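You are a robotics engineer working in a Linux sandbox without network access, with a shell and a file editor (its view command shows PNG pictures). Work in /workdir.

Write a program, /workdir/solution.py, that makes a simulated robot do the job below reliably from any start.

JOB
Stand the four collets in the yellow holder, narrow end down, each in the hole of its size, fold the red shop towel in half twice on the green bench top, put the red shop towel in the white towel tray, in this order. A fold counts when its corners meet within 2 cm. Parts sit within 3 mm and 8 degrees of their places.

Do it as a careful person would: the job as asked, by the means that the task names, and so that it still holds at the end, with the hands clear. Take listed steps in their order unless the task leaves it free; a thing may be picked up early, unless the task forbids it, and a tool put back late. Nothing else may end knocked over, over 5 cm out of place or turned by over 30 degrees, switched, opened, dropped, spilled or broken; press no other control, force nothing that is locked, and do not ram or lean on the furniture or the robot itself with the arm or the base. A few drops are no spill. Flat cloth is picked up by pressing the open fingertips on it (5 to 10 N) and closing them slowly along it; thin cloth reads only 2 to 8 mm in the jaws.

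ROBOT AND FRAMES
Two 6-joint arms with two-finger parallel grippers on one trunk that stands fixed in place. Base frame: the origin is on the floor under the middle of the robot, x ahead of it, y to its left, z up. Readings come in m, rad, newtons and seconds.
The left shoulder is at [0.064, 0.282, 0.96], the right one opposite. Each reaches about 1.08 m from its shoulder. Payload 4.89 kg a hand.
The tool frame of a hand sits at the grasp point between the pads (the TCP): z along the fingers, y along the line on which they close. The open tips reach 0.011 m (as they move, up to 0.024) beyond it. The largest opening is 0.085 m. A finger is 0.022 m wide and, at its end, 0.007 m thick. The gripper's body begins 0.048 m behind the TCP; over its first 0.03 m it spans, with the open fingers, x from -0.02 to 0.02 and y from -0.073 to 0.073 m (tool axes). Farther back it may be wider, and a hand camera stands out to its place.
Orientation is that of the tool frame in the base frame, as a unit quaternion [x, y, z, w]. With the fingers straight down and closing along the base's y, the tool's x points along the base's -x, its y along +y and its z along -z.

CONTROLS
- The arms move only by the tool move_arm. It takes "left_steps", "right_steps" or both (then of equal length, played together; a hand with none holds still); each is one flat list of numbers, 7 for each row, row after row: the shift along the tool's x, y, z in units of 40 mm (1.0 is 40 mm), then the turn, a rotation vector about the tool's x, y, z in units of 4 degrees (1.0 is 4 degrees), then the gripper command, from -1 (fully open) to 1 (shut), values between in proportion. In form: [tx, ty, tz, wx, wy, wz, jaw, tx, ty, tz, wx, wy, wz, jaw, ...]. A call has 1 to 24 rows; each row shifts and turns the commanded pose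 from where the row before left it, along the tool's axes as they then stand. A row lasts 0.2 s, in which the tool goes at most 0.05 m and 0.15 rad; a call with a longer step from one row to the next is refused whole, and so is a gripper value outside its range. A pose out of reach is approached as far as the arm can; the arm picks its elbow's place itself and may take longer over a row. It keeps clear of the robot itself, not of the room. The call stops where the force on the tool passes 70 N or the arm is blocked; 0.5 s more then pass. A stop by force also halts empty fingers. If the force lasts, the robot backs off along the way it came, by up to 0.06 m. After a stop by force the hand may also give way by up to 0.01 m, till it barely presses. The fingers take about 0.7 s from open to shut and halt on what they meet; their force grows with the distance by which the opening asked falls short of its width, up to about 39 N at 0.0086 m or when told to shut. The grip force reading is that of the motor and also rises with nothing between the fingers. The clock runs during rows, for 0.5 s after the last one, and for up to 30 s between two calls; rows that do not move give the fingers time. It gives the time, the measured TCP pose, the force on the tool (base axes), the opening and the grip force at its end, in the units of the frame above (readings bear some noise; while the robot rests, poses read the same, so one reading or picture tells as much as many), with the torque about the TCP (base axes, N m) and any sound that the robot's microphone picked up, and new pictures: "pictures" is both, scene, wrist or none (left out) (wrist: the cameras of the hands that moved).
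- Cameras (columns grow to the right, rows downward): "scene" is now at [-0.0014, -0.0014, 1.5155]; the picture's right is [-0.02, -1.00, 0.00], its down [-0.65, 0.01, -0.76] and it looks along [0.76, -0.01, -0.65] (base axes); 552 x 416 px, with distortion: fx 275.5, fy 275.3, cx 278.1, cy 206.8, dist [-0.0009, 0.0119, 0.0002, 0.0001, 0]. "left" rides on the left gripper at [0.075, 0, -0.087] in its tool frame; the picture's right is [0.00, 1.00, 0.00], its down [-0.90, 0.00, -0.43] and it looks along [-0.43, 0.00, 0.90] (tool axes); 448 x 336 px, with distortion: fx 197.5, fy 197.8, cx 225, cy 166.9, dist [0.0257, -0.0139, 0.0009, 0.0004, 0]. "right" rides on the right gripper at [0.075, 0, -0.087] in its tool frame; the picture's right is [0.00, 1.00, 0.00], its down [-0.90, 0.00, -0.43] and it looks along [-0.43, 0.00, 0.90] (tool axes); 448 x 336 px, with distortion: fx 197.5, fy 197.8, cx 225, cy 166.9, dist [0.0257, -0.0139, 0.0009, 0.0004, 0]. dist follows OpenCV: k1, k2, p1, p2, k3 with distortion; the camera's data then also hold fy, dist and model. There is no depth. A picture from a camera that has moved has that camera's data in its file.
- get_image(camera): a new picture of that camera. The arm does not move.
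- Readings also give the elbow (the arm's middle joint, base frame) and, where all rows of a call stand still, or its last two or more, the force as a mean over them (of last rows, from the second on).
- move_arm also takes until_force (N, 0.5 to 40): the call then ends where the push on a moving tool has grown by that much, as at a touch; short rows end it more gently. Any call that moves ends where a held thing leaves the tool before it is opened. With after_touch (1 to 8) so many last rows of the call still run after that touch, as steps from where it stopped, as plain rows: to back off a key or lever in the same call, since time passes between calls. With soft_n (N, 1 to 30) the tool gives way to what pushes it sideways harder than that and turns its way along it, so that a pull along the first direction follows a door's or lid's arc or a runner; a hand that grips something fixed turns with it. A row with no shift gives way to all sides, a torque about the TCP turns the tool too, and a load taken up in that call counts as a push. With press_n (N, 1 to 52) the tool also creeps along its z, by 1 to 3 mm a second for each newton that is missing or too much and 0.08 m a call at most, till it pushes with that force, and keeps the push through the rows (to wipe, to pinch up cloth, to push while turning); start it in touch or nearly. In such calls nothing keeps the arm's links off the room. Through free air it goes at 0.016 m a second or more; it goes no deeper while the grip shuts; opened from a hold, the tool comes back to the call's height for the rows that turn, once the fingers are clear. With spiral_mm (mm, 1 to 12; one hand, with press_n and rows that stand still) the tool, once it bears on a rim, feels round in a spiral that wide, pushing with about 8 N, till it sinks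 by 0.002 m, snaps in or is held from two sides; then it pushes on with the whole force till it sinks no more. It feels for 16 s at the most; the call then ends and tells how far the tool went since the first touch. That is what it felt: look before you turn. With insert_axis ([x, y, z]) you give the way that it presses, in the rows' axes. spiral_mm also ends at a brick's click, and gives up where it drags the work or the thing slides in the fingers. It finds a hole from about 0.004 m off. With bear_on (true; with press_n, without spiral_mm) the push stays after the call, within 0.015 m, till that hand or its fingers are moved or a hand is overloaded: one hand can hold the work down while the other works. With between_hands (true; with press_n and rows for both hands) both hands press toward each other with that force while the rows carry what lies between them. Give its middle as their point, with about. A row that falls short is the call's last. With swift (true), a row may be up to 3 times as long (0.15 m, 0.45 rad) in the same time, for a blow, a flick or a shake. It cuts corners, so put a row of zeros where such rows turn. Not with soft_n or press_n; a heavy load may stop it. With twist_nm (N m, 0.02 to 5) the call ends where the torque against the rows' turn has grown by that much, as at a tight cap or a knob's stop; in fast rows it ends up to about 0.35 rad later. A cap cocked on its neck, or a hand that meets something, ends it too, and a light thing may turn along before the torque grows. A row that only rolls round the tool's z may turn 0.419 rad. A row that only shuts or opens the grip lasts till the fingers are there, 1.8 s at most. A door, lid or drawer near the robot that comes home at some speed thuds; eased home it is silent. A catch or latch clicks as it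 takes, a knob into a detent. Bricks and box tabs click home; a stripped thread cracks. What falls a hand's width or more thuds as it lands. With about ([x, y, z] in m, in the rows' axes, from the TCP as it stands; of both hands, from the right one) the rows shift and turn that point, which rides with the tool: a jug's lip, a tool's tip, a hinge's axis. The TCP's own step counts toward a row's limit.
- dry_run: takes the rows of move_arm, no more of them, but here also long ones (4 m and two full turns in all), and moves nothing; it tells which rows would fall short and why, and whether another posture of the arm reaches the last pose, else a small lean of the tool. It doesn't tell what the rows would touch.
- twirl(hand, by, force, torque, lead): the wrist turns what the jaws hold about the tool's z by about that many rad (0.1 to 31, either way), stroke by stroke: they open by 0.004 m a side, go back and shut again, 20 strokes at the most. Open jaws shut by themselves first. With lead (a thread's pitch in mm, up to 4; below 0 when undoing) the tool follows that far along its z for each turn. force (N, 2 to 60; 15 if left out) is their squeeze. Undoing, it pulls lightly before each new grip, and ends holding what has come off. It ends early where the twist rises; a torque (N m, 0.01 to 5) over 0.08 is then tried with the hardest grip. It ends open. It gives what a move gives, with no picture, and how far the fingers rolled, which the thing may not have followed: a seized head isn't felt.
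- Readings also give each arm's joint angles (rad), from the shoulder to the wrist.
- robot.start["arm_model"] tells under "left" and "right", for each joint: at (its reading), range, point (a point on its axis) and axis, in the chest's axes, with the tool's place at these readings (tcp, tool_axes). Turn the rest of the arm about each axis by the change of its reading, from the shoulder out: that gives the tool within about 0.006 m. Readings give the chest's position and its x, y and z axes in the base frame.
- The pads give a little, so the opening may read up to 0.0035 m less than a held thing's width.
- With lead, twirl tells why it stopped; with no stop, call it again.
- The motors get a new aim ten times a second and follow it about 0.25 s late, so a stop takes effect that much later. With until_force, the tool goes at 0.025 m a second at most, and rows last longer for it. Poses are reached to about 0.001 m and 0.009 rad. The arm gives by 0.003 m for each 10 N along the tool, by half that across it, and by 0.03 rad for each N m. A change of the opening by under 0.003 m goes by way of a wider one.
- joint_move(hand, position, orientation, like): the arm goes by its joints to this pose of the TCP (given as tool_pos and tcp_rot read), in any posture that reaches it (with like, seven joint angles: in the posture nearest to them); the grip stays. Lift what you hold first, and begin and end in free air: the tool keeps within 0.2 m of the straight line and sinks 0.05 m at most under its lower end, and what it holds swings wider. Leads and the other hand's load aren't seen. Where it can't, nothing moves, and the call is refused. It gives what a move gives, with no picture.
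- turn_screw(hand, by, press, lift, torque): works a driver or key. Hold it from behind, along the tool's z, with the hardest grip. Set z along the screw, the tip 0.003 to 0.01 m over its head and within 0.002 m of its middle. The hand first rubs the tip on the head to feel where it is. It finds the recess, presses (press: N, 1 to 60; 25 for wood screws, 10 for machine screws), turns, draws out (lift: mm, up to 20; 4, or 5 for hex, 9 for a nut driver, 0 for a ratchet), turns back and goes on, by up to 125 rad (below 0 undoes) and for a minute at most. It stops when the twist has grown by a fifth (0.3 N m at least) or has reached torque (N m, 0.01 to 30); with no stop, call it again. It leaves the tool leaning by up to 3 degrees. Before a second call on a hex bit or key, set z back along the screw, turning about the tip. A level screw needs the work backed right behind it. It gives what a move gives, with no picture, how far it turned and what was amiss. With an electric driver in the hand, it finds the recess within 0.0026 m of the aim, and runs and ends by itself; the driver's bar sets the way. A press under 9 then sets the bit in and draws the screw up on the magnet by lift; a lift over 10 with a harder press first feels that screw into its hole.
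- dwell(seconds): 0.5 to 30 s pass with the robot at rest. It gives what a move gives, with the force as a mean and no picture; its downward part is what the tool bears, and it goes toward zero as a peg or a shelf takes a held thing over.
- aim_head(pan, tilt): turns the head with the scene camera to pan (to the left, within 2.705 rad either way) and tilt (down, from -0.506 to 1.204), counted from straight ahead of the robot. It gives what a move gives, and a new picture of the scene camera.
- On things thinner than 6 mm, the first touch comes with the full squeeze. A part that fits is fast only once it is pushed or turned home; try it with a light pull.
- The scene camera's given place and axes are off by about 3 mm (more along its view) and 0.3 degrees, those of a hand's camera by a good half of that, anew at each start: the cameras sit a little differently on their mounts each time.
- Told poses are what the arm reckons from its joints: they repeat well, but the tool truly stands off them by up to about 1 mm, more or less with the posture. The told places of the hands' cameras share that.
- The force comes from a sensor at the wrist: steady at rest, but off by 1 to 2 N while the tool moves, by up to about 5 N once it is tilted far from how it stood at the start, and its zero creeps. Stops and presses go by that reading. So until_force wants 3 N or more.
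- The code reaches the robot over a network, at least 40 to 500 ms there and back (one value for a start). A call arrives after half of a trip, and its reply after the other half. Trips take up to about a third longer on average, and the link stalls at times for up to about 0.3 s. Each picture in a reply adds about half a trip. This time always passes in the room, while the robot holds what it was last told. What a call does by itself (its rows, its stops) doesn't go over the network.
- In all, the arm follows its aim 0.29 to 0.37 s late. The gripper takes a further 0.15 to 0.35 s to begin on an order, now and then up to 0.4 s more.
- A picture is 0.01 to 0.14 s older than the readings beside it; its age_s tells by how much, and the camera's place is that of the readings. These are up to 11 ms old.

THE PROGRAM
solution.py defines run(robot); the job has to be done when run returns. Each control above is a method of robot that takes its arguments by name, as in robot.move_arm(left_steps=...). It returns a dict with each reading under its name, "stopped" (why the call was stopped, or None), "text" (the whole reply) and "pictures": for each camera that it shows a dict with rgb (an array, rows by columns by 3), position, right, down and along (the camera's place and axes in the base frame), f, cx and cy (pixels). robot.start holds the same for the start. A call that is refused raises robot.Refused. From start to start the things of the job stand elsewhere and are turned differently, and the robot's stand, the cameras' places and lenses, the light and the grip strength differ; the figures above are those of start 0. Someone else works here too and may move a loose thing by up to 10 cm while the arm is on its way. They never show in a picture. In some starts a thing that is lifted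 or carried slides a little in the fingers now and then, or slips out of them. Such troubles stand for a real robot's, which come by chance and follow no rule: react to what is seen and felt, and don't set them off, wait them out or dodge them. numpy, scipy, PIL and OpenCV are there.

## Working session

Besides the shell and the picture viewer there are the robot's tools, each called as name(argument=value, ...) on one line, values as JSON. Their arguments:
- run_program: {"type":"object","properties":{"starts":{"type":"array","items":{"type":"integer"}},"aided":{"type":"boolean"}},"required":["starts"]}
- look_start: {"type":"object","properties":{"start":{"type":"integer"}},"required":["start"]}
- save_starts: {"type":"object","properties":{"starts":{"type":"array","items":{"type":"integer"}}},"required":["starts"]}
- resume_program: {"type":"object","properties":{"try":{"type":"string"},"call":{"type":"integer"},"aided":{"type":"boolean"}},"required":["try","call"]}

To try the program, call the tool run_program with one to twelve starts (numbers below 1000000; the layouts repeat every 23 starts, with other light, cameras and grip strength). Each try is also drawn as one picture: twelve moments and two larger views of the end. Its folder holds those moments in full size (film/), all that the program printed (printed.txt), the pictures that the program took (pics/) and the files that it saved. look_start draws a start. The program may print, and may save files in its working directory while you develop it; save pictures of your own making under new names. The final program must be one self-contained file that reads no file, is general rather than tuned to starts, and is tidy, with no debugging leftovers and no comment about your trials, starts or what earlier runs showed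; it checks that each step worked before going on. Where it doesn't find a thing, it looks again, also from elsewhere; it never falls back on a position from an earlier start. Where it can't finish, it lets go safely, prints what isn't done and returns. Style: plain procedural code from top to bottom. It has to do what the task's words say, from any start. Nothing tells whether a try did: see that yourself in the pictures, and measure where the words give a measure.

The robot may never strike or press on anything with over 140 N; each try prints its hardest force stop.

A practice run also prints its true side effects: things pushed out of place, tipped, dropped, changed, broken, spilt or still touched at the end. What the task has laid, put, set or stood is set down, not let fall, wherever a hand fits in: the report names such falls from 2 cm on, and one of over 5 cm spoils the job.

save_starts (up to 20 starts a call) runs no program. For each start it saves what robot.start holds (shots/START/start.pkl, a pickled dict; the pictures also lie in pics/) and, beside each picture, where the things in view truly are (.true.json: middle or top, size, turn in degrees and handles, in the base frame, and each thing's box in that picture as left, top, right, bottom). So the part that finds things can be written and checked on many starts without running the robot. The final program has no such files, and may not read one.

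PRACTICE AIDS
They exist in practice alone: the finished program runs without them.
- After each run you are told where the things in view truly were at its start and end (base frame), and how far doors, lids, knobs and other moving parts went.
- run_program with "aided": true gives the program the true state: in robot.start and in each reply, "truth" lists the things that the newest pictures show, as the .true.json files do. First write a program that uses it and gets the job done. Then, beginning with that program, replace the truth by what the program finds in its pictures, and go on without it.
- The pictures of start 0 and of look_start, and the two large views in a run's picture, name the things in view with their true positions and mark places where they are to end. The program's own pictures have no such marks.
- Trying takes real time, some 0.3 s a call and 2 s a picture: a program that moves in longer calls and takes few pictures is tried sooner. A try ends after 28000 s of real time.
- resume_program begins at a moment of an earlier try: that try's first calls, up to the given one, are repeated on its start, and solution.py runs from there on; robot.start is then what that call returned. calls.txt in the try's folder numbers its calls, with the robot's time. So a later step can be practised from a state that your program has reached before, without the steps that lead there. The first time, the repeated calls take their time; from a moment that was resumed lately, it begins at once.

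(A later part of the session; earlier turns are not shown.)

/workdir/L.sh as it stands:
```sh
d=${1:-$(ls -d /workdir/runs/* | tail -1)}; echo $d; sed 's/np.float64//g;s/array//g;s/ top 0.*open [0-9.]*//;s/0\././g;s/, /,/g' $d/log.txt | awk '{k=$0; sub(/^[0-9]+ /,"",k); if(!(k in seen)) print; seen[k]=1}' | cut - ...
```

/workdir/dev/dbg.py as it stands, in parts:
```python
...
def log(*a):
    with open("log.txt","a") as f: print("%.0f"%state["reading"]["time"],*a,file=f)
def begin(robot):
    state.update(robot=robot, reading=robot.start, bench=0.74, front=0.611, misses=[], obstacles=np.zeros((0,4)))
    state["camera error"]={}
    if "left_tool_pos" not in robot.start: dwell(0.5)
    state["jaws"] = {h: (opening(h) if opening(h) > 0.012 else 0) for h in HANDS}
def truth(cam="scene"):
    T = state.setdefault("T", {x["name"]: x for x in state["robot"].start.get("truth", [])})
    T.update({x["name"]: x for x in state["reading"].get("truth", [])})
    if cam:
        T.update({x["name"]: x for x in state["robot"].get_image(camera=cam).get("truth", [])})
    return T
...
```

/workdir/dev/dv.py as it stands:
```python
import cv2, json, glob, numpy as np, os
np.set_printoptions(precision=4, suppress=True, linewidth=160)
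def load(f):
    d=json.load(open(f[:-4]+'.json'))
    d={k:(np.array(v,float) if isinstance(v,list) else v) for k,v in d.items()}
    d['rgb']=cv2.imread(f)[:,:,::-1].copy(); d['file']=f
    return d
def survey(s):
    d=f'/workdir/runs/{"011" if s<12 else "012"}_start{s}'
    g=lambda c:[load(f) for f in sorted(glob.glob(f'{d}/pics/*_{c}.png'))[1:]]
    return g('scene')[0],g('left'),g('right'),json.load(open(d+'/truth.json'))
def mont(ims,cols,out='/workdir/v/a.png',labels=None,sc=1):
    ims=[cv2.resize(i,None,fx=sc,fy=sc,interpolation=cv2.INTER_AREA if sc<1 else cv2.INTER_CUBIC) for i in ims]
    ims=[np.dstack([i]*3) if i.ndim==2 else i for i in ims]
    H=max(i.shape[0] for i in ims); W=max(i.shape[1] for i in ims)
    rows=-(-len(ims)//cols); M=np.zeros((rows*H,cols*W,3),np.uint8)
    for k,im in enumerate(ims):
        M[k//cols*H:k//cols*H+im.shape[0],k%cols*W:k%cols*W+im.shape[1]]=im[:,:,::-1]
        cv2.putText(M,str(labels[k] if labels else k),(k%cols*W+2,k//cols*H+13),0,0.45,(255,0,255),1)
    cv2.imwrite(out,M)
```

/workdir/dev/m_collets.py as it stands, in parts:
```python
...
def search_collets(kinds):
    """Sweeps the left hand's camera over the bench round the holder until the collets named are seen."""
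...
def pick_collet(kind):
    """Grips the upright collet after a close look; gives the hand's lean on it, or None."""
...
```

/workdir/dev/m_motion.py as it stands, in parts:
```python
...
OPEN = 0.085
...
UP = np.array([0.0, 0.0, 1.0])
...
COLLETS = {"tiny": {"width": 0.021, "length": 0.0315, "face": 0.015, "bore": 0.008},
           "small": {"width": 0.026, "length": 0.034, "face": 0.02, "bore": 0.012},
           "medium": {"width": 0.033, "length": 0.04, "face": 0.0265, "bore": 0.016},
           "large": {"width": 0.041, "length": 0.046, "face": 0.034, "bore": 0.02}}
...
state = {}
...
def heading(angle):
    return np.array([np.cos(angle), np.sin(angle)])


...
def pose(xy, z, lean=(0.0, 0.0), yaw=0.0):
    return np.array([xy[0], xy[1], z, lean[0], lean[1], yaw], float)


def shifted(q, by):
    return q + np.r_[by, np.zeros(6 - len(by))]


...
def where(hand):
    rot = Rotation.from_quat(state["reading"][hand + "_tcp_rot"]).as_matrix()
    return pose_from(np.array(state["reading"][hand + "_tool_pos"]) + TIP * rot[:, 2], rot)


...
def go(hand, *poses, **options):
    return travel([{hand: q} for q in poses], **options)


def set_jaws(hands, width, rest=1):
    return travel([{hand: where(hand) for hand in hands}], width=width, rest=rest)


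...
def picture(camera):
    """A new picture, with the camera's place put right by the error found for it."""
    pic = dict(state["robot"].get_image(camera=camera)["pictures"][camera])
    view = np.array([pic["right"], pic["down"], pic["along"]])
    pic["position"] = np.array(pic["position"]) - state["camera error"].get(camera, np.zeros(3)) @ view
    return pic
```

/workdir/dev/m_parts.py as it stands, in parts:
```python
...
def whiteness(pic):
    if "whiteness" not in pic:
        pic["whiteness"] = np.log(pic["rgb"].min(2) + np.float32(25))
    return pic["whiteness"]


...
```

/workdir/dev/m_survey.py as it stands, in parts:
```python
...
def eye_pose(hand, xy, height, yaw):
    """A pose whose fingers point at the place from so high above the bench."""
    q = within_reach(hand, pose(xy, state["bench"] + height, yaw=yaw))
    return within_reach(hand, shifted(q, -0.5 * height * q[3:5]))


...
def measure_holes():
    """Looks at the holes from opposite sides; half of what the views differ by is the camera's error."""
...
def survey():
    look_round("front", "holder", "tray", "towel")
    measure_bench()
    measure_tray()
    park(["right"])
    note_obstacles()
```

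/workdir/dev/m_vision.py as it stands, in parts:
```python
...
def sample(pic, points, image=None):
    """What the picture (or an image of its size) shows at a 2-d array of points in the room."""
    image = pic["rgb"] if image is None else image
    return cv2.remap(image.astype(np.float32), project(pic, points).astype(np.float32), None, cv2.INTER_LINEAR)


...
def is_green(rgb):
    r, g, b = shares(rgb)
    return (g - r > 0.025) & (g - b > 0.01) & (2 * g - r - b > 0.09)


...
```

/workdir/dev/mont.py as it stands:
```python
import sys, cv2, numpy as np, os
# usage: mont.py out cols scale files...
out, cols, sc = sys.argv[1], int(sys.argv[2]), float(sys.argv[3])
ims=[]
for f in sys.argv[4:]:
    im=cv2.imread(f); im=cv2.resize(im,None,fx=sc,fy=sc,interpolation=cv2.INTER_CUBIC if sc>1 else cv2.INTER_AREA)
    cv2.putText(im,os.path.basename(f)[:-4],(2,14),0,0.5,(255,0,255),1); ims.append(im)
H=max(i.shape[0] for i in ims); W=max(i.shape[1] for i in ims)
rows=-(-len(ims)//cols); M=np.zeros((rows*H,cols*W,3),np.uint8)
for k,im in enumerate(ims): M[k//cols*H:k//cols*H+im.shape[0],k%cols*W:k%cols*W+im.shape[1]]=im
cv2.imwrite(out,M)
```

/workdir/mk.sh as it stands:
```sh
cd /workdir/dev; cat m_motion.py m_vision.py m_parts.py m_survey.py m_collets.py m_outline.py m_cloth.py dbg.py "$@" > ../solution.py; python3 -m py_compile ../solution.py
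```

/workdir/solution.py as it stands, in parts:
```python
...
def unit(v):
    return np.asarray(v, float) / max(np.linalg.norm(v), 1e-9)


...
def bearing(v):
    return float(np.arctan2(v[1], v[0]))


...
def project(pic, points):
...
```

```bash
cd /workdir; sed -i 's|s/0\\././g|s/\\b0\\././g|' L.sh; sh L.sh runs/029_start0 330 | tail -6; sh L.sh runs/029_start8 330 | sed -n '6,12p'; sh L.sh runs/029_start4 330 | tail -32 | sed 's/the commanded.*(\.[0-9]*)}//' | cut -c1-150;  python3 dev/mont.py v/a.png 4 1 $(ls runs/029_start0/pics/*left.png | tail -8 | head -2) $(ls runs/029_start8/pics/*left.png | sed -n '7,8p') $(ls runs/029_start4/pics/*left.png | tail -19 | sed -n '1,2p;5,6p;9,10p;12,13p')
```

```text
43  bore tiny .8026 [.0024 .001  .    ]
45  bore tiny .904 [-.0004 -.0002  .    ]
50  grip .0201 38.4 [.3 .1 .2]
54   !! stopped in row 9 (left hand): the held thing left the tool; the commanded pose is now the measured one {'left': (.13464473069026353)} [([ .8377, .2153, .8219, .0579,-.0501,-.7346]),([ .5507,-.5488, 1.0503,-.0023, .0033, 1.2026])] gap .704 time: 54.1 left_tool_pos: [.8363,.2165,.8458] left_tcp_rot: [.359,.933,-.013,.036] 
59  bore tiny .3146 [-.004   .0014  .    ]
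80 STUCK cannot find the tiny collet
42 pick tiny [.9556 .2478 .7722] .2 .0 .1
47  bore tiny 1.0232 [.0022 .0008 .    ]
49  bore tiny 1.1786 [-.0006  .0002  .    ]
56  grip .0204 24.1 [ .2 -.9  .3]
58   !! stopped in row 1 (left hand): the held thing left the tool; the commanded pose is now the measured one {'left': (.2567835077431722)} [([ .9582, .2496, .8201, .098 ,-.0021,-.002 ]),([ .5499,-.5499, 1.0501,-.0023, .0033, 1.1982])] gap .758 time: 58.2 left_tool_pos: [.9559,.2497,.844] left_tcp_rot: [.001,.999,-.001,.049] le
65  bore tiny .3217 [-.0012  .0018  .    ]
65 pick small [.8078 .2225 .7747] .0785 -.7854 .0
115  bore large .8611 [.0008 .0008 .    ]
116  bore large .9001 [ .0006 -.0002  .    ]
121  grip .0408 35.7 [.2 .7 .6]
125   !! stopped in row 6 (left hand): the held thing left the tool;  [([ .875 , .25  , .8232, .004 ,-.    ,-.002 ]),([ .5504,-.5512, 1.0512,-.0038,-.
129  bore large .0107 [.0054 .001  .    ]
133 pick large [.9335 .4284 .786 ] .0 .0 .0
136  bore large .9156 [.0014 .0004 .    ]
138  bore large .9263 [.0002 .     .    ]
143  grip .034 35.2 [-.3  .   3.1]
149  down [ .0005 -.0007  .0108  .004  -.002  -.004 ] [ 1.8  .1 -1.1]
167  spiral [-.0023 -.001   .0126 -.008  -.01   -.002 ] [-2.9 -3.7  5.8]
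172  bore large .4866 [-.001  -.0004  .    ]
175  bore tiny 1.0762 [-.0002  .0002  .    ]
175  bore small .9104 [-.001  -.0004  .    ]
175  bore medium .9301 [-.0002  .0004  .    ]
175  bore large .5038 [-.0006 -.0058  .    ]
175 pick large [.8755 .2507 .792 ] .0 .0 .0
179  bore large .4769 [-.001  -.0008  .    ]
181  bore large .3359 [.0006 .0004 .    ]
186  grip .0372 35.7 [-.3 -.2  .7]
191  down [-.0001 -.0006 -.0005  .004  -.002   .    ] [ .3 -.6 -.9]
195  bore large .4815 [-.0014 -.0002  .    ]
199  bore tiny 1.1024 [.     .0002 .    ]
199  bore small .8929 [-.0008  .      .    ]
199  bore medium .8965 [-.0002  .0004  .    ]
199  bore large .4897 [-.0006 -.0054  .    ]
203  bore large .4961 [-.0016  .0002  .    ]
204  bore large .3552 [ .0018 -.0006  .    ]
210  grip .0372 35.2 [ .3 -2.3  .7]
212   !! stopped in row 4 (left hand): the held thing left the tool;  [([ .8737, .2514, .8357, .008 ,-.004 ,-.004 ]),([ .5513,-.5511, 1.0507,-.0049,-.
218  bore large -.0432 [ .001 -.003  .   ]
236 STUCK cannot find the large collet
```

View /workdir/v/a.png

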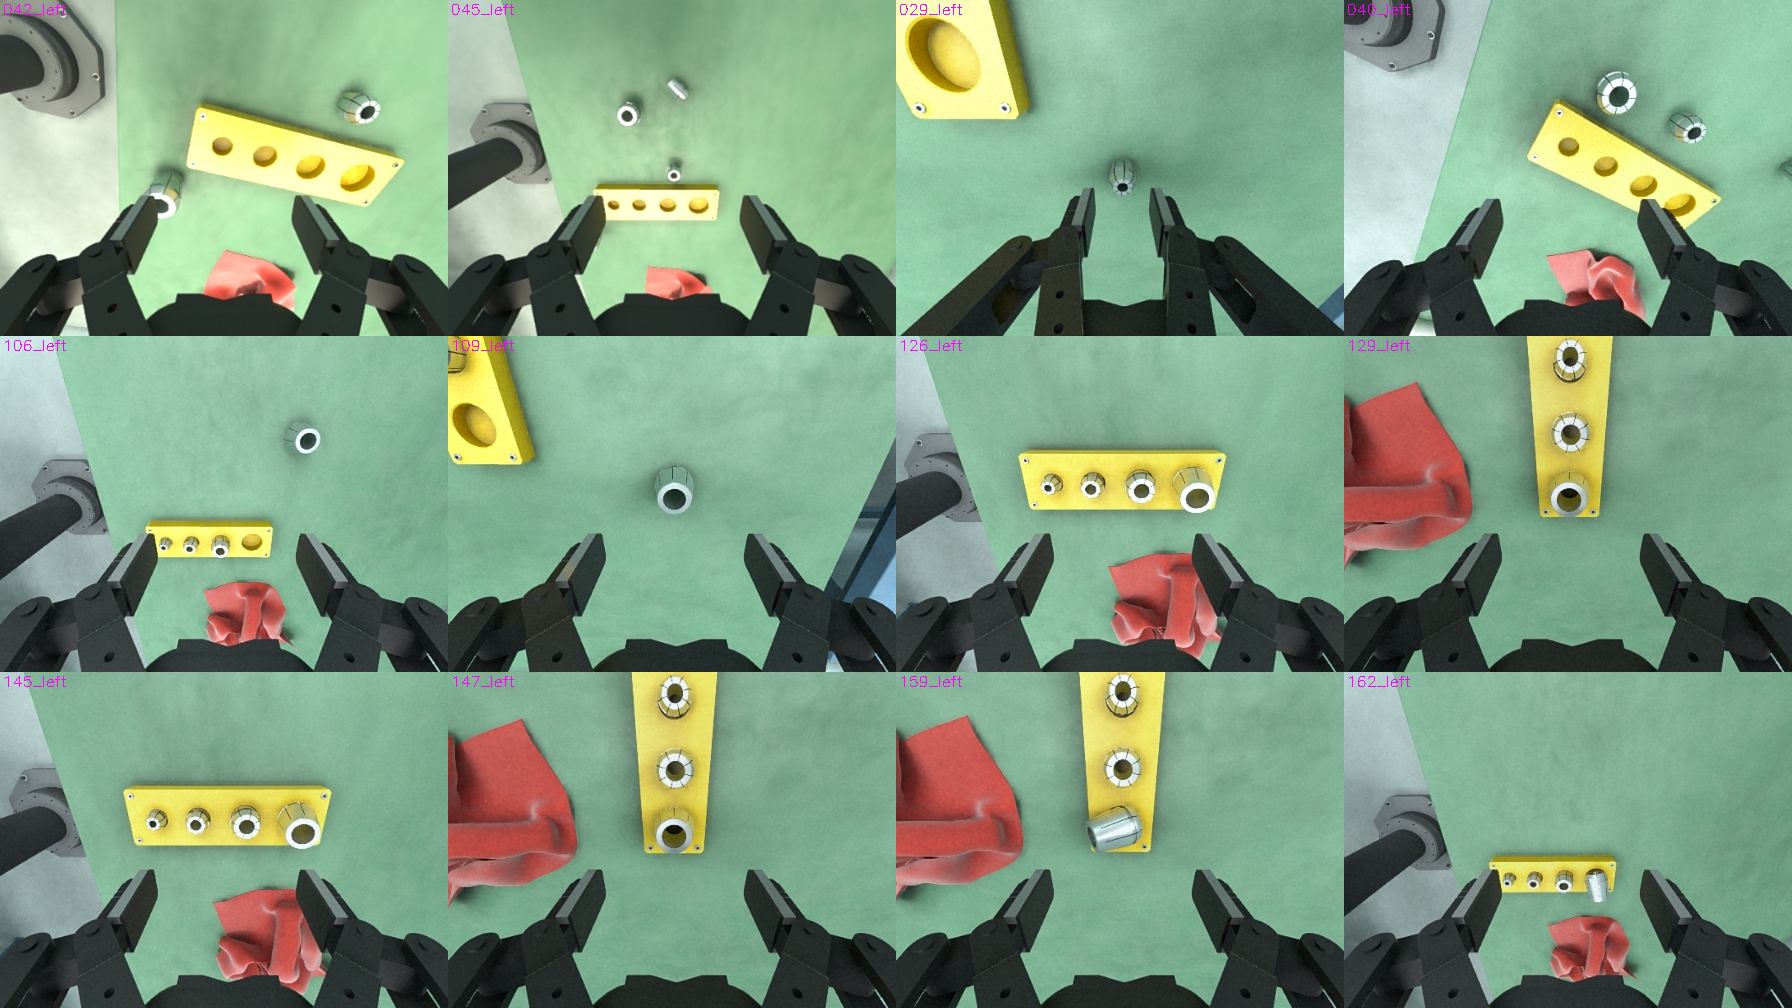

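```bash
cd /workdir; cat > dev/e14.py <<'E'
import pickle
def run(robot):
    begin(robot); state["collets"]={}
    survey(); measure_holes(); search_collets(COLLETS)
    rng=np.random.default_rng(int(state["holes"]["tiny"][0]*1e7)); H=state["holder"]["middle"]
    spots=[H+[0.0,0.3],H+[0.12,0.2],H+[rng.uniform(0,0.07),0.003],state["towel"]+[-0.03,0.03] if rng.random()<0.5 else H+[-0.04,-0.05]]
    for kind,k in zip(COLLETS,rng.permutation(4)):
        if pick_collet(kind) is None: continue
        yaw=rng.uniform(-2,0)
        go("left",pose(spots[k],0.85,yaw=yaw),pose(spots[k],0.82,0.6*heading(yaw),yaw)); set_jaws(["left"],OPEN,rest=3); del state["collets"][kind]
        go("left",shifted(where("left"),0.05*UP))
    data={"sweep":[],"near":{}}
    for offset in ((0.03, 0.14), (0.03, -0.02), (0.03, 0.28),(0.03,-0.2)):
        go("left", eye_pose("left", H + offset, 0.2, -np.pi / 2), width=OPEN, rest=1); data["sweep"].append(picture("left")); truth("left")
    for kind in COLLETS:
        c=truth(None)[kind+" collet"]["centre"]; data["near"][kind]=[]
        for yaw in (-2.1,0,2.1):
            go("left",eye_pose("left",c[:2],0.1,yaw),rest=1); data["near"][kind].append(picture("left"))
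        log(truth("left")[kind+" collet"])
    data["state"]={k:v for k,v in state.items() if k not in ("robot","reading")}
    pickle.dump(data,open("data.pkl","wb"))
E
sh mk.sh e14.py
```

```text
(no output)
```

run_program(starts=[1,16,10,7,20], aided=true)

```text
start 1: the program ran to its end; ended at 181 s after 102 calls; force stops 0; side effects: none; picture: runs/030_start1/film.png
truly, at the start (base frame, m): large collet middle [0.742, 0.373, 0.763], turned -153.0 degrees; medium collet middle [0.937, 0.158, 0.76], turned -174.0 degrees; small collet middle [0.744, 0.462, 0.757], turned -78.0 degrees; tiny collet middle [0.67, 0.219, 0.756], turned 106.0 degrees; red shop towel middle [0.872, -0.086, 0.76], its own corners [[0.856, -0.143, 0.741], [0.96, -0.179, 0.777], [0.938, -0.047, 0.741], [0.765, 0.034, 0.741]], 29% lying open; green bench top top [0.97, -0.05, 0.74], turned -90.0 degrees; white towel tray top [0.913, -0.442, 0.744], turned -68.0 degrees
truly, at the end (base frame, m): large collet middle [0.742, 0.373, 0.763], turned -164.0 degrees; medium collet middle [0.79, 0.516, 0.755], turned 145.0 degrees; small collet middle [0.832, 0.423, 0.757], turned -76.0 degrees; tiny collet middle [0.759, 0.061, 0.75], turned 15.0 degrees; red shop towel middle [0.872, -0.086, 0.76], its own corners [[0.856, -0.143, 0.741], [0.96, -0.179, 0.777], [0.938, -0.047, 0.741], [0.765, 0.034, 0.741]], 29% lying open; green bench top top [0.97, -0.05, 0.74], turned -90.0 degrees; white towel tray top [0.913, -0.442, 0.744], turned -68.0 degrees

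start 16: the program ran to its end; ended at 191 s after 105 calls; force stops 0; side effects: none; picture: runs/030_start16/film.png
truly, at the start (base frame, m): large collet middle [0.874, 0.371, 0.763], turned 82.0 degrees; medium collet middle [0.708, 0.319, 0.76], turned 106.0 degrees; small collet middle [0.753, 0.432, 0.757], turned 132.0 degrees; tiny collet middle [0.846, 0.155, 0.756], turned -38.0 degrees; red shop towel middle [0.901, -0.074, 0.758], its own corners [[0.9, -0.118, 0.741], [1.02, -0.142, 0.775], [0.942, -0.122, 0.782], [0.754, 0.026, 0.741]], 26% lying open; green bench top top [0.97, -0.1, 0.74], turned -90.0 degrees; white towel tray top [0.89, -0.356, 0.744], turned -87.0 degrees
truly, at the end (base frame, m): large collet middle [0.873, 0.367, 0.763], turned 77.0 degrees; medium collet middle [0.913, 0.41, 0.755], turned 29.0 degrees; small collet middle [0.806, 0.492, 0.757], turned 92.0 degrees; tiny collet middle [0.817, 0.093, 0.756], turned 166.0 degrees; red shop towel middle [0.901, -0.074, 0.758], its own corners [[0.9, -0.118, 0.741], [1.02, -0.142, 0.775], [0.942, -0.122, 0.782], [0.754, 0.026, 0.741]], 26% lying open; green bench top top [0.97, -0.1, 0.74], turned -90.0 degrees; white towel tray top [0.89, -0.356, 0.744], turned -87.0 degrees

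start 10: the program ran to its end; ended at 191 s after 106 calls; force stops 0; side effects: none; picture: runs/030_start10/film.png
truly, at the start (base frame, m): large collet middle [0.852, 0.279, 0.763], turned -111.0 degrees; medium collet middle [0.66, 0.256, 0.76], turned -62.0 degrees; small collet middle [0.785, 0.278, 0.757], turned -123.0 degrees; tiny collet middle [0.96, 0.277, 0.756], turned 104.0 degrees; red shop towel middle [0.831, -0.068, 0.759], its own corners [[0.799, -0.115, 0.741], [0.881, -0.175, 0.762], [0.924, -0.108, 0.741], [0.775, 0.039, 0.741]], 28% lying open; green bench top top [0.97, -0.1, 0.74], turned -90.0 degrees; white towel tray top [0.814, -0.477, 0.744], turned -99.0 degrees
truly, at the end (base frame, m): large collet middle [0.818, -0.001, 0.76], turned 142.0 degrees; tiny collet middle [0.723, 0.053, 0.75], turned 36.0 degrees; red shop towel middle [0.833, -0.065, 0.755], its own corners [[0.799, -0.115, 0.741], [0.883, -0.174, 0.763], [0.933, -0.105, 0.741], [0.776, 0.049, 0.741]], 30% lying open; green bench top top [0.97, -0.1, 0.74], turned -90.0 degrees; white towel tray top [0.814, -0.477, 0.744], turned -99.0 degrees; white towel tray middle [0.814, -0.477, 0.755], turned -99.0 degrees

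start 7: the program ran to its end; ended at 220 s after 108 calls; force stops 0; side effects: none; picture: runs/030_start7/film.png
truly, at the start (base frame, m): large collet middle [0.839, 0.341, 0.763], turned -156.0 degrees; medium collet middle [0.758, 0.455, 0.76], turned 174.0 degrees; small collet middle [0.936, 0.439, 0.757], turned -10.0 degrees; tiny collet middle [0.648, 0.172, 0.756], turned -96.0 degrees; red shop towel middle [0.866, -0.076, 0.758], its own corners [[0.829, -0.118, 0.741], [0.923, -0.192, 0.776], [0.961, -0.076, 0.741], [0.785, 0.058, 0.741]], 29% lying open; green bench top top [0.97, -0.05, 0.74], turned -90.0 degrees; white towel tray top [0.909, -0.429, 0.744], turned -109.0 degrees
truly, at the end (base frame, m): large collet middle [0.711, 0.095, 0.759], turned 1.0 degrees; small collet middle [0.835, -0.007, 0.753], turned 150.0 degrees; red shop towel middle [0.866, -0.075, 0.757], its own corners [[0.829, -0.118, 0.741], [0.925, -0.191, 0.776], [0.961, -0.076, 0.741], [0.784, 0.056, 0.741]], 29% lying open; white towel tray top [0.909, -0.429, 0.744], turned -109.0 degrees

start 20: the program ran to its end; ended at 212 s after 106 calls; force stops 0; side effects: none; picture: runs/030_start20/film.png
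truly, at the start (base frame, m): large collet middle [0.794, 0.436, 0.763], turned 134.0 degrees; medium collet middle [0.756, 0.316, 0.76], turned 79.0 degrees; small collet middle [0.894, 0.323, 0.757], turned -140.0 degrees; tiny collet middle [0.693, 0.493, 0.756], turned -129.0 degrees; red shop towel middle [0.88, 0.026, 0.756], its own corners [[0.865, -0.017, 0.741], [0.968, -0.067, 0.776], [0.996, 0.022, 0.741], [0.806, 0.141, 0.741]], 31% lying open; green bench top top [0.97, -0.05, 0.74], turned -90.0 degrees; white towel tray top [0.909, -0.337, 0.744], turned -113.0 degrees
truly, at the end (base frame, m): large collet middle [0.92, 0.461, 0.759], turned 12.0 degrees; medium collet middle [0.815, 0.245, 0.771], turned 176.0 degrees; small collet middle [0.815, 0.551, 0.752], turned 101.0 degrees; tiny collet middle [0.877, 0.251, 0.756], turned -173.0 degrees; red shop towel middle [0.88, 0.026, 0.756], its own corners [[0.865, -0.017, 0.741], [0.968, -0.067, 0.776], [0.996, 0.022, 0.741], [0.806, 0.141, 0.741]], 31% lying open; green bench top top [0.97, -0.05, 0.74], turned -90.0 degrees; white towel tray top [0.909, -0.337, 0.744], turned -113.0 degrees
```

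```bash
cd /workdir; grep -h "'name'" runs/030*/log.txt | sed "s/'size.*'yaw'/yaw/;s/'box.*//;s/{'name': //;s/collet//" | tr -d "'," ; cat > /tmp/a.py <<'E'
import sys,time,pickle; sys.path.insert(0,'/workdir/dev')
from dv import *
exec(open('/workdir/solution.py').read())
ims=[];lab=[]
for f in sorted(glob.glob('/workdir/runs/030*/data.pkl')):
    D=pickle.load(open(f,'rb'))
    for k,ps in D['near'].items():
        c=D['state']['T'][k+' collet']['centre']
        for p in ps:
            ims.append(cv2.getRectSubPix(np.asarray(p['rgb']),(80,80),tuple(map(float,project(p,c))))); lab.append(f.split('start')[1][:2]+k[0])
mont(ims,12,labels=lab,sc=2)
E
python3 /tmp/a.py
```

```text
128 tiny  centre: [0.759 0.061 0.75] yaw: 15.0 tilt: 82 foot_top_z: [0.734 0.766]}
145 small  centre: [0.832 0.423 0.757] yaw: -76.0 tilt: 0 foot_top_z: [0.74 0.774]}
163 medium  centre: [0.79 0.516 0.755] yaw: 145.0 tilt: 82 foot_top_z: [0.731 0.779]}
180 large  centre: [0.742 0.373 0.763] yaw: -164.0 tilt: 0 foot_top_z: [0.74 0.786]}
138 tiny  centre: [0.723 0.053 0.75] yaw: 36.0 tilt: 82 foot_top_z: [0.733 0.767]}
156 small  centre: [0.926 0.371 0.752] yaw: -179.0 tilt: 82 foot_top_z: [0.732 0.773]}
173 medium  centre: [0.801 0.489 0.76] yaw: -116.0 tilt: 0 foot_top_z: [0.74 0.78]}
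191 large  centre: [0.818 -0.001 0.76] yaw: 142.0 tilt: 86 foot_top_z: [0.734 0.786]}
137 tiny  centre: [0.817 0.093 0.756] yaw: 166.0 tilt: 180 foot_top_z: [0.74 0.772]}
155 small  centre: [0.806 0.492 0.757] yaw: 92.0 tilt: 0 foot_top_z: [0.74 0.774]}
173 medium  centre: [0.913 0.41 0.755] yaw: 29.0 tilt: 82 foot_top_z: [0.736 0.774]}
190 large  centre: [0.873 0.367 0.763] yaw: 77.0 tilt: 0 foot_top_z: [0.74 0.786]}
154 tiny  centre: [0.877 0.251 0.756] yaw: -173.0 tilt: 82 foot_top_z: [0.743 0.769]}
173 small  centre: [0.815 0.551 0.752] yaw: 101.0 tilt: 82 foot_top_z: [0.732 0.772]}
192 medium  centre: [0.815 0.245 0.771] yaw: 176.0 tilt: 121 foot_top_z: [0.742 0.801]}
211 large  centre: [0.92 0.461 0.759] yaw: 12.0 tilt: 82 foot_top_z: [0.727 0.79]}
162 tiny  centre: [0.878 0.442 0.756] yaw: 40.0 tilt: 180 foot_top_z: [0.74 0.772]}
181 small  centre: [0.835 -0.007 0.753] yaw: 150.0 tilt: 92 foot_top_z: [0.738 0.769]}
200 medium  centre: [0.813 0.516 0.755] yaw: 30.0 tilt: 82 foot_top_z: [0.729 0.781]}
219 large  centre: [0.711 0.095 0.759] yaw: 1.0 tilt: 82 foot_top_z: [0.729 0.789]}
```

View /workdir/v/a.png

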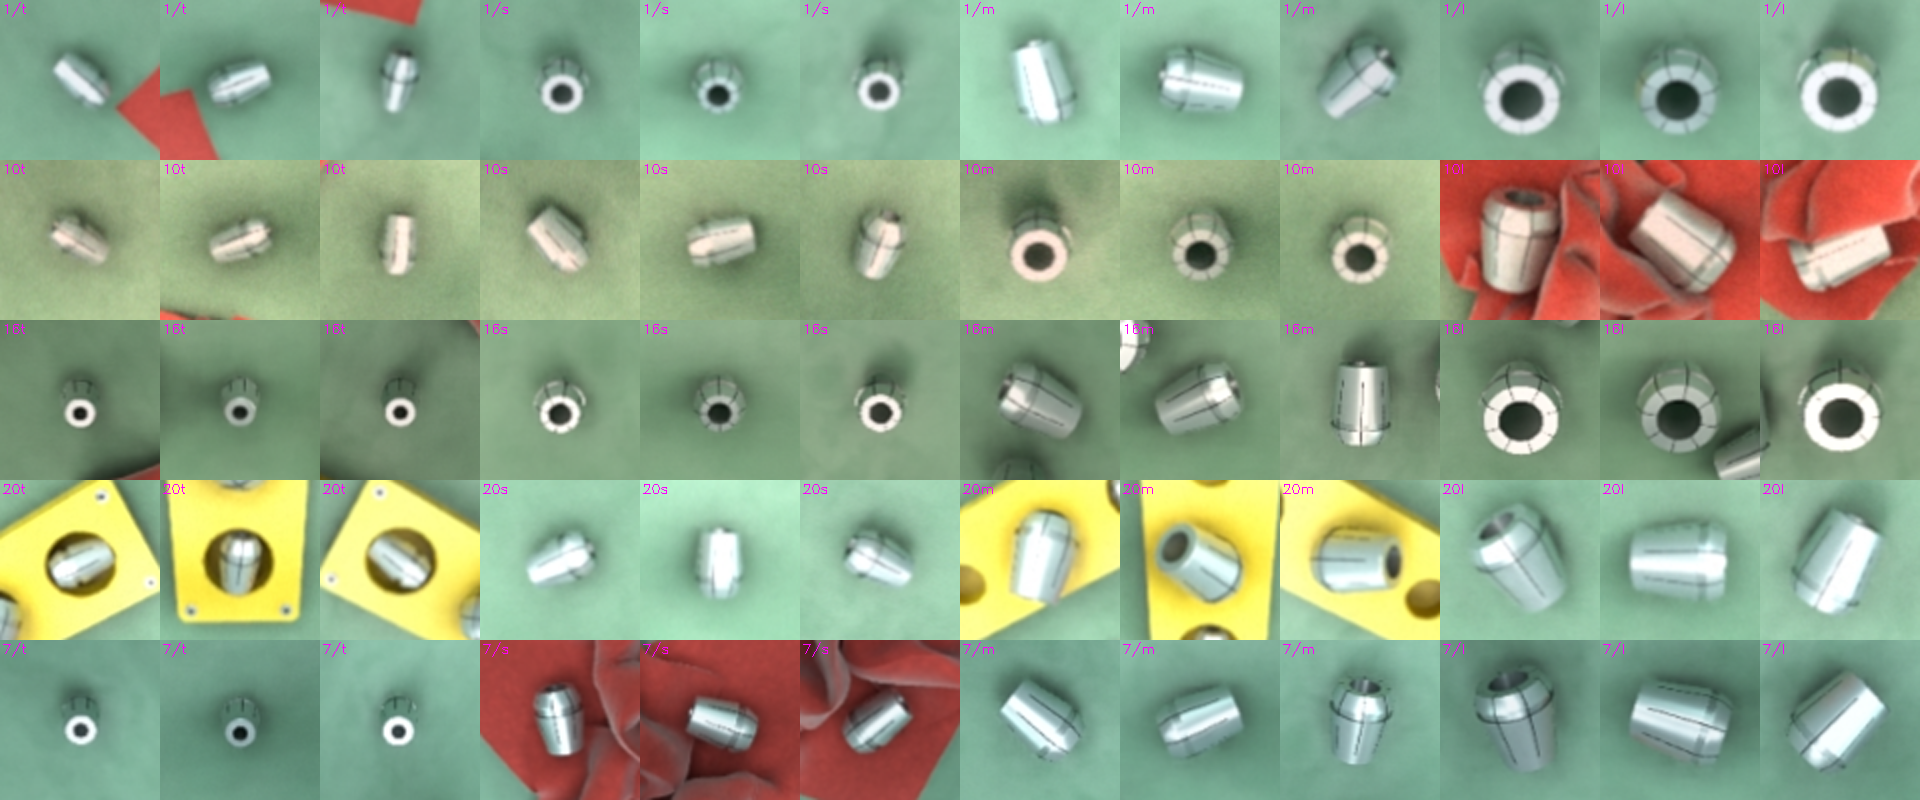

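```bash
cd /workdir; cat >> dev/m_parts.py <<'E'


def steel_share(pic):
    """From 0 to 1, how near each pixel's hue is to plain grey, judged against the bench's green."""
    rgb = cv2.GaussianBlur(pic["rgb"].astype(np.float32), (0, 0), 0.7) + 8
    tint = np.log(rgb[..., ::2] / rgb[..., 1:2])
    grey = np.median(tint[is_green(rgb)], 0) + [0.24, 0.18]
    return np.clip(1.5 - np.linalg.norm(tint - grey, axis=2) / 0.18, 0, 1).astype(np.float32)


def collet_skin(kind):
    """Points, area-sized normals and groove marks over a collet whose wide end points along z."""
    radius, length, face = (COLLETS[kind][key] * part for key, part in (("width", 0.5), ("length", 1), ("face", 0.5)))
    narrow = radius - 0.1 * length
    corners = [(0, 0), (narrow, 0), (radius, 0.68), (radius, 0.76), (radius, 0.84), (face, 1), (0, 1)]
    rings = np.vstack([np.linspace(a, b, count, endpoint=False)
                       for a, b, count in zip(corners, corners[1:], (3, 7, 1, 1, 2, 3))] + corners[-1:])
    rings = (rings - [0, 0.5]) * [1, length]
    middles, steps = (rings[1:] + rings[:-1]) / 2, np.diff(rings, axis=0)
    ways = heading(np.arange(20) * np.pi / 10).T
    points = np.array([[*(r * way), z] for r, z in middles for way in ways])
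    normals = np.array([[*(r * dz * way), -r * dr] for (r, _), (dr, dz) in zip(middles, steps) for way in ways])
    return points, normals * np.pi / 10 / (2 * radius * length), abs(points[:, 2] / length - 0.22) < 0.01


def fit_collet(pics, kind, start):
    """Score, middle and axis (towards the wide end) of a collet in any attitude, from several pictures."""
    points, normals, groove = collet_skin(kind)
    layers = [np.dstack([steel_share(pic), cv2.GaussianBlur(cv2.morphologyEx(
        whiteness(pic), cv2.MORPH_BLACKHAT, np.ones((5, 5))), (0, 0), 0.8)]) for pic in pics]

    def placed(values):
        return start + 0.01 * values[:3], Rotation.from_euler("yz", values[3:]).as_matrix()

    def misfit(values):
        middle, rot = placed(values)
        there, out, total = middle + points @ rot.T, normals @ rot.T, 0
        for pic, layer in zip(pics, layers):
            sight = unit(pic["position"] - middle)
            shown = np.maximum(out @ sight, 0)
            skyward = np.clip(0.6 + 2 * (2 * shown * out[:, 2] / (out * out).sum(1) - sight[2]), 0.2, 1)
            steel, dark = sample(pic, there[None], layer)[0].T
            total += shown @ (steel - 0.5 * skyward) + 8 * shown[groove] @ np.minimum(dark[groove], 0.25)
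        return -total / len(pics)

    def refined(values, calls):
        simplex = values + 0.3 * np.vstack([np.zeros(5), np.eye(5)])
        return optimize.minimize(misfit, values, method="Nelder-Mead", options={"initial_simplex": simplex, "maxfev": calls})

    rough = [refined(np.array([0, 0, 0, tilt, turn]), 50) for tilt in (0.6, 1.5, 2.4) for turn in np.arange(8) * np.pi / 4]
    best = min((refined(fit.x, 200) for fit in sorted(rough, key=lambda fit: fit.fun)[:6]), key=lambda fit: fit.fun)
    middle, rot = placed(best.x)
    return -best.fun, middle, rot[:, 2]
E
sed -i 's/cv2.remap(image.astype(np.float32), project/cv2.remap(np.asarray(image, np.float32), project/' dev/m_vision.py; sh mk.sh e14.py
cat > dev/fitc.py <<'E'
import sys,time,pickle; sys.path.insert(0,'/workdir/dev')
from dv import *
exec(open('/workdir/solution.py').read())
ims=[];lab=[]; rng=np.random.default_rng(0)
for f in sorted(glob.glob('/workdir/runs/030*/data.pkl')):
    D=pickle.load(open(f,'rb')); state.update(D['state'])
    for k,ps in D['near'].items():
        t=D['state']['T'][k+' collet']; c=np.array(t['centre']); t0=time.time()
        sc,m,ax=fit_collet(ps,k,c+rng.normal(0,0.003,3))
        print(f.split('start')[1][:2],k[0],'%.2f'%sc,(1000*(m-c)).round(0),'tilt',t['tilt'],round(np.degrees(np.arccos(ax[2]))),'%.1fs'%(time.time()-t0),end=' | ')
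        P,N,G=collet_skin(k); R=Rotation.from_euler('yz',[np.arccos(ax[2]),bearing(ax)]).as_matrix()
        for j,p in enumerate(ps):
            o=project(p,c); src=np.asarray(p['rgb']) if j else np.dstack([(255*steel_share(p)).astype(np.uint8)]*3)
            im=cv2.resize(cv2.getRectSubPix(src,(80,80),tuple(map(float,o))),None,fx=2,fy=2,interpolation=cv2.INTER_CUBIC)
            for u in (project(p,m+P[G&((N@R.T)@(p['position']-m)>0)]@R.T)-o)*2+80: cv2.circle(im,tuple(u.astype(int).tolist()),1,(0,0,255),-1)
            ims.append(im); lab.append(f.split('start')[1][:2]+k[0])
    print()
mont(ims,12,labels=lab)
E
python3 dev/fitc.py
```

```text
1/ t 0.42 [1. 0. 2.] tilt 82 47 0.7s | 1/ s 0.25 [-2. -5.  1.] tilt 0 43 0.7s | 1/ m 0.44 [ 2.  2. -3.] tilt 82 56 0.7s | 1/ l 0.31 [ 4. -1.  4.] tilt 0 46 0.6s | 
10 t 0.44 [-0.  1.  4.] tilt 82 56 0.7s | 10 s 0.44 [-2. -1. -1.] tilt 82 54 0.7s | 10 m 0.26 [ 4. -0.  4.] tilt 0 43 0.7s | 10 l 0.42 [ 2.  4. -8.] tilt 86 55 0.7s | 
16 t 0.17 [-2.  2.  5.] tilt 180 156 0.7s | 16 s 0.28 [ 4. -0.  1.] tilt 0 43 0.7s | 16 m 0.47 [ 0. -2. -1.] tilt 82 56 0.7s | 16 l 0.32 [ 3. -0.  4.] tilt 0 46 0.6s | 
20 t 0.39 [-4.  0.  1.] tilt 82 122 0.6s | 20 s 0.49 [-0.  0.  2.] tilt 82 57 0.7s | 20 m 0.32 [ 1.  2. -5.] tilt 121 55 0.7s | 20 l 0.42 [ 2. -2. -7.] tilt 82 55 0.7s | 
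7/ t 0.17 [ 2. -0.  6.] tilt 180 156 0.7s | 7/ s 0.41 [ 1.  0. -3.] tilt 92 138 0.6s | 7/ m 0.41 [ 0. -2. -2.] tilt 82 54 0.7s | 7/ l 0.46 [ 0.  3. -7.] tilt 82 54 0.6s | 
```

View /workdir/v/a.png

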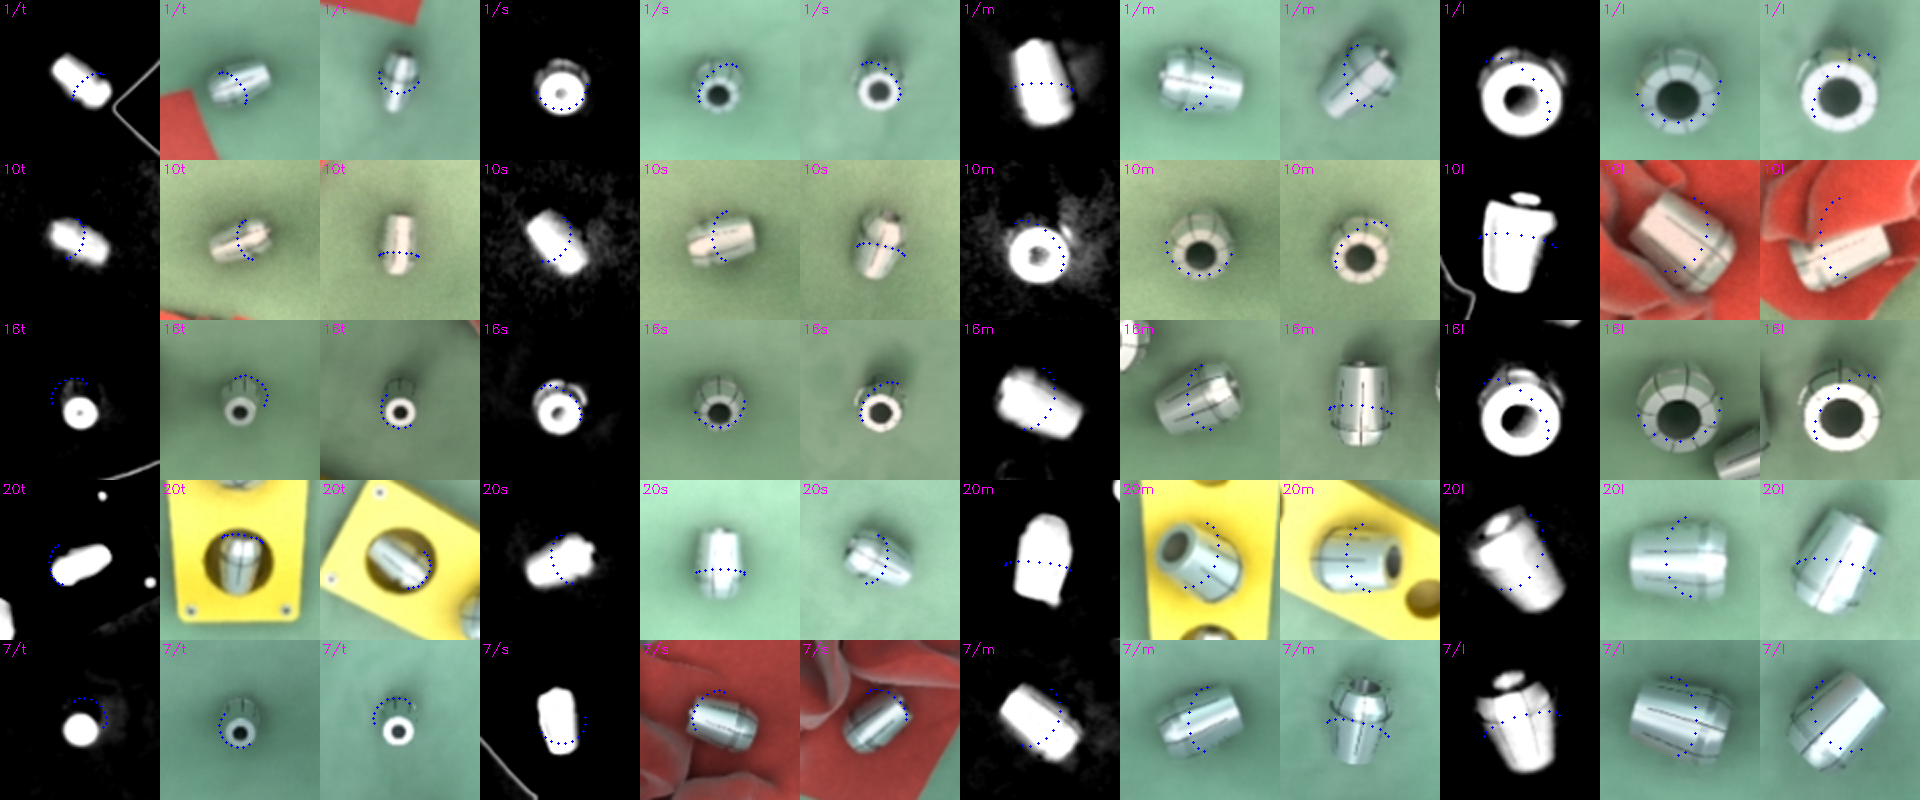

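```bash
cd /workdir; python3 - <<'E'
s=open('dev/m_parts.py').read()
a=s.index("            skyward = "); b=s.index("        return -total / len(pics)")
s=s[:a]+'''            skyward = np.clip(K[0] + 3 * (2 * shown * out[:, 2] / (out * out).sum(1) - sight[2]), 0, 1)
            steel, dark, light = sample(pic, there[None], layer)[0].T
            total += (shown * ~bore) @ (skyward * (steel - skyward / 2))
            total += K[1] * shown[groove] @ (2 * dark - np.roll(dark, 20) - np.roll(dark, -20))[groove]
            total += K[2] * shown[bore] @ np.clip(K[3] - light[bore], -0.3, 0.3)
'''+s[b:]
s=s.replace("points, normals, groove = collet_skin(kind)","""points, normals = collet_skin(kind)
    groove = abs(points[:, 2] / COLLETS[kind]["length"] - 0.22) < 0.01
    bore = np.linalg.norm(points[:, :2], axis=1) < COLLETS[kind]["bore"] / 2""")
s=s.replace(", abs(points[:, 2] / length - 0.22) < 0.01","").replace("Points, area-sized normals and groove marks over","Points and area-sized normals over")
s=s.replace("(0, 0), 0.8)]) for pic in pics]","(0, 0), 0.8),\n        np.log((pic[\"rgb\"].max(2) + 25.0) / (np.median(pic[\"rgb\"][:200].max(2)) + 25))]).astype(np.float32) for pic in pics]")
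open('dev/m_parts.py','w').write(s)
s=open('dev/fitc.py').read()
s=s.replace("P,N,G=collet_skin(k);","P,N=collet_skin(k); G=abs(P[:,2]/COLLETS[k]['length']-0.22)<0.01;").replace("ims=[];","K=eval(sys.argv[1]); ims=[];").replace(",'%.1fs'%(time.time()-t0)",",round(np.degrees(bearing(ax)))").replace("'tilt',t","t")
open('dev/fitc.py','w').write(s)
E
sh mk.sh e14.py; python3 dev/fitc.py 0.5,0,0,0; python3 dev/fitc.py 0.5,4,3,-0.3
```

```text
1/ t 0.26 [ 1. -0.  0.] 82 87 -68 | 1/ s 0.11 [-2. -1.  8.] 0 124 29 | 1/ m 0.26 [ 1.  1. -0.] 82 89 -104 | 1/ l 0.14 [-3. -6.  5.] 0 21 61 | 
10 t 0.25 [-0.  1.  0.] 82 91 -62 | 10 s 0.25 [-1.  1. -0.] 82 87 -77 | 10 m 0.11 [2. 5. 5.] 0 21 -126 | 10 l 0.27 [-4.  3. -1.] 86 86 50 | 
16 t 0.08 [ 6. -0.  5.] 180 33 180 | 16 s 0.10 [-3. -2.  8.] 0 127 54 | 16 m 0.26 [-1. -1.  1.] 82 87 118 | 16 l 0.14 [ 5. -3.  6.] 0 22 161 | 
20 t 0.24 [0. 0. 0.] 82 83 173 | 20 s 0.28 [ 0.  1. -0.] 82 92 178 | 20 m 0.20 [ 0.  1. -0.] 121 115 43 | 20 l 0.24 [ 1. -0. -0.] 82 86 92 | 
7/ t 0.08 [6. 1. 5.] 180 27 -169 | 7/ s 0.28 [-0.  1. -1.] 92 91 69 | 7/ m 0.25 [ 0. -0. -1.] 82 83 -69 | 7/ l 0.26 [ 1. -0. -3.] 82 83 75 | 
1/ t 0.28 [1. 0. 1.] 82 82 -69 | 1/ s 0.15 [ 2. -0.  1.] 0 176 40 | 1/ m 0.28 [1. 0. 2.] 82 84 -104 | 1/ l 0.30 [-0. -1.  1.] 0 1 60 | 
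10 t 0.26 [0. 0. 1.] 82 85 115 | 10 s 0.28 [-1.  2.  3.] 82 86 -77 | 10 m 0.24 [2. 3. 2.] 0 10 -136 | 10 l 0.29 [-1.  5.  4.] 86 83 50 | 
16 t 0.10 [0. 2. 8.] 180 60 -118 | 16 s 0.20 [-2. -2.  1.] 0 172 -138 | 16 m 0.31 [-1. -1.  4.] 82 85 119 | 16 l 0.30 [-2.  4.  1.] 0 12 -76 | 
20 t 0.30 [-4.  3. -0.] 82 113 112 | 20 s 0.29 [0. 0. 2.] 82 85 -3 | 20 m 0.25 [1. 2. 1.] 121 117 43 | 20 l 0.26 [ 1. -2. -1.] 82 90 95 | 
7/ t 0.09 [0. 7. 1.] 180 154 100 | 7/ s 0.33 [0. 1. 1.] 92 89 69 | 7/ m 0.30 [0. 0. 1.] 82 82 -68 | 7/ l 0.31 [0. 1. 1.] 82 85 76 | 
```

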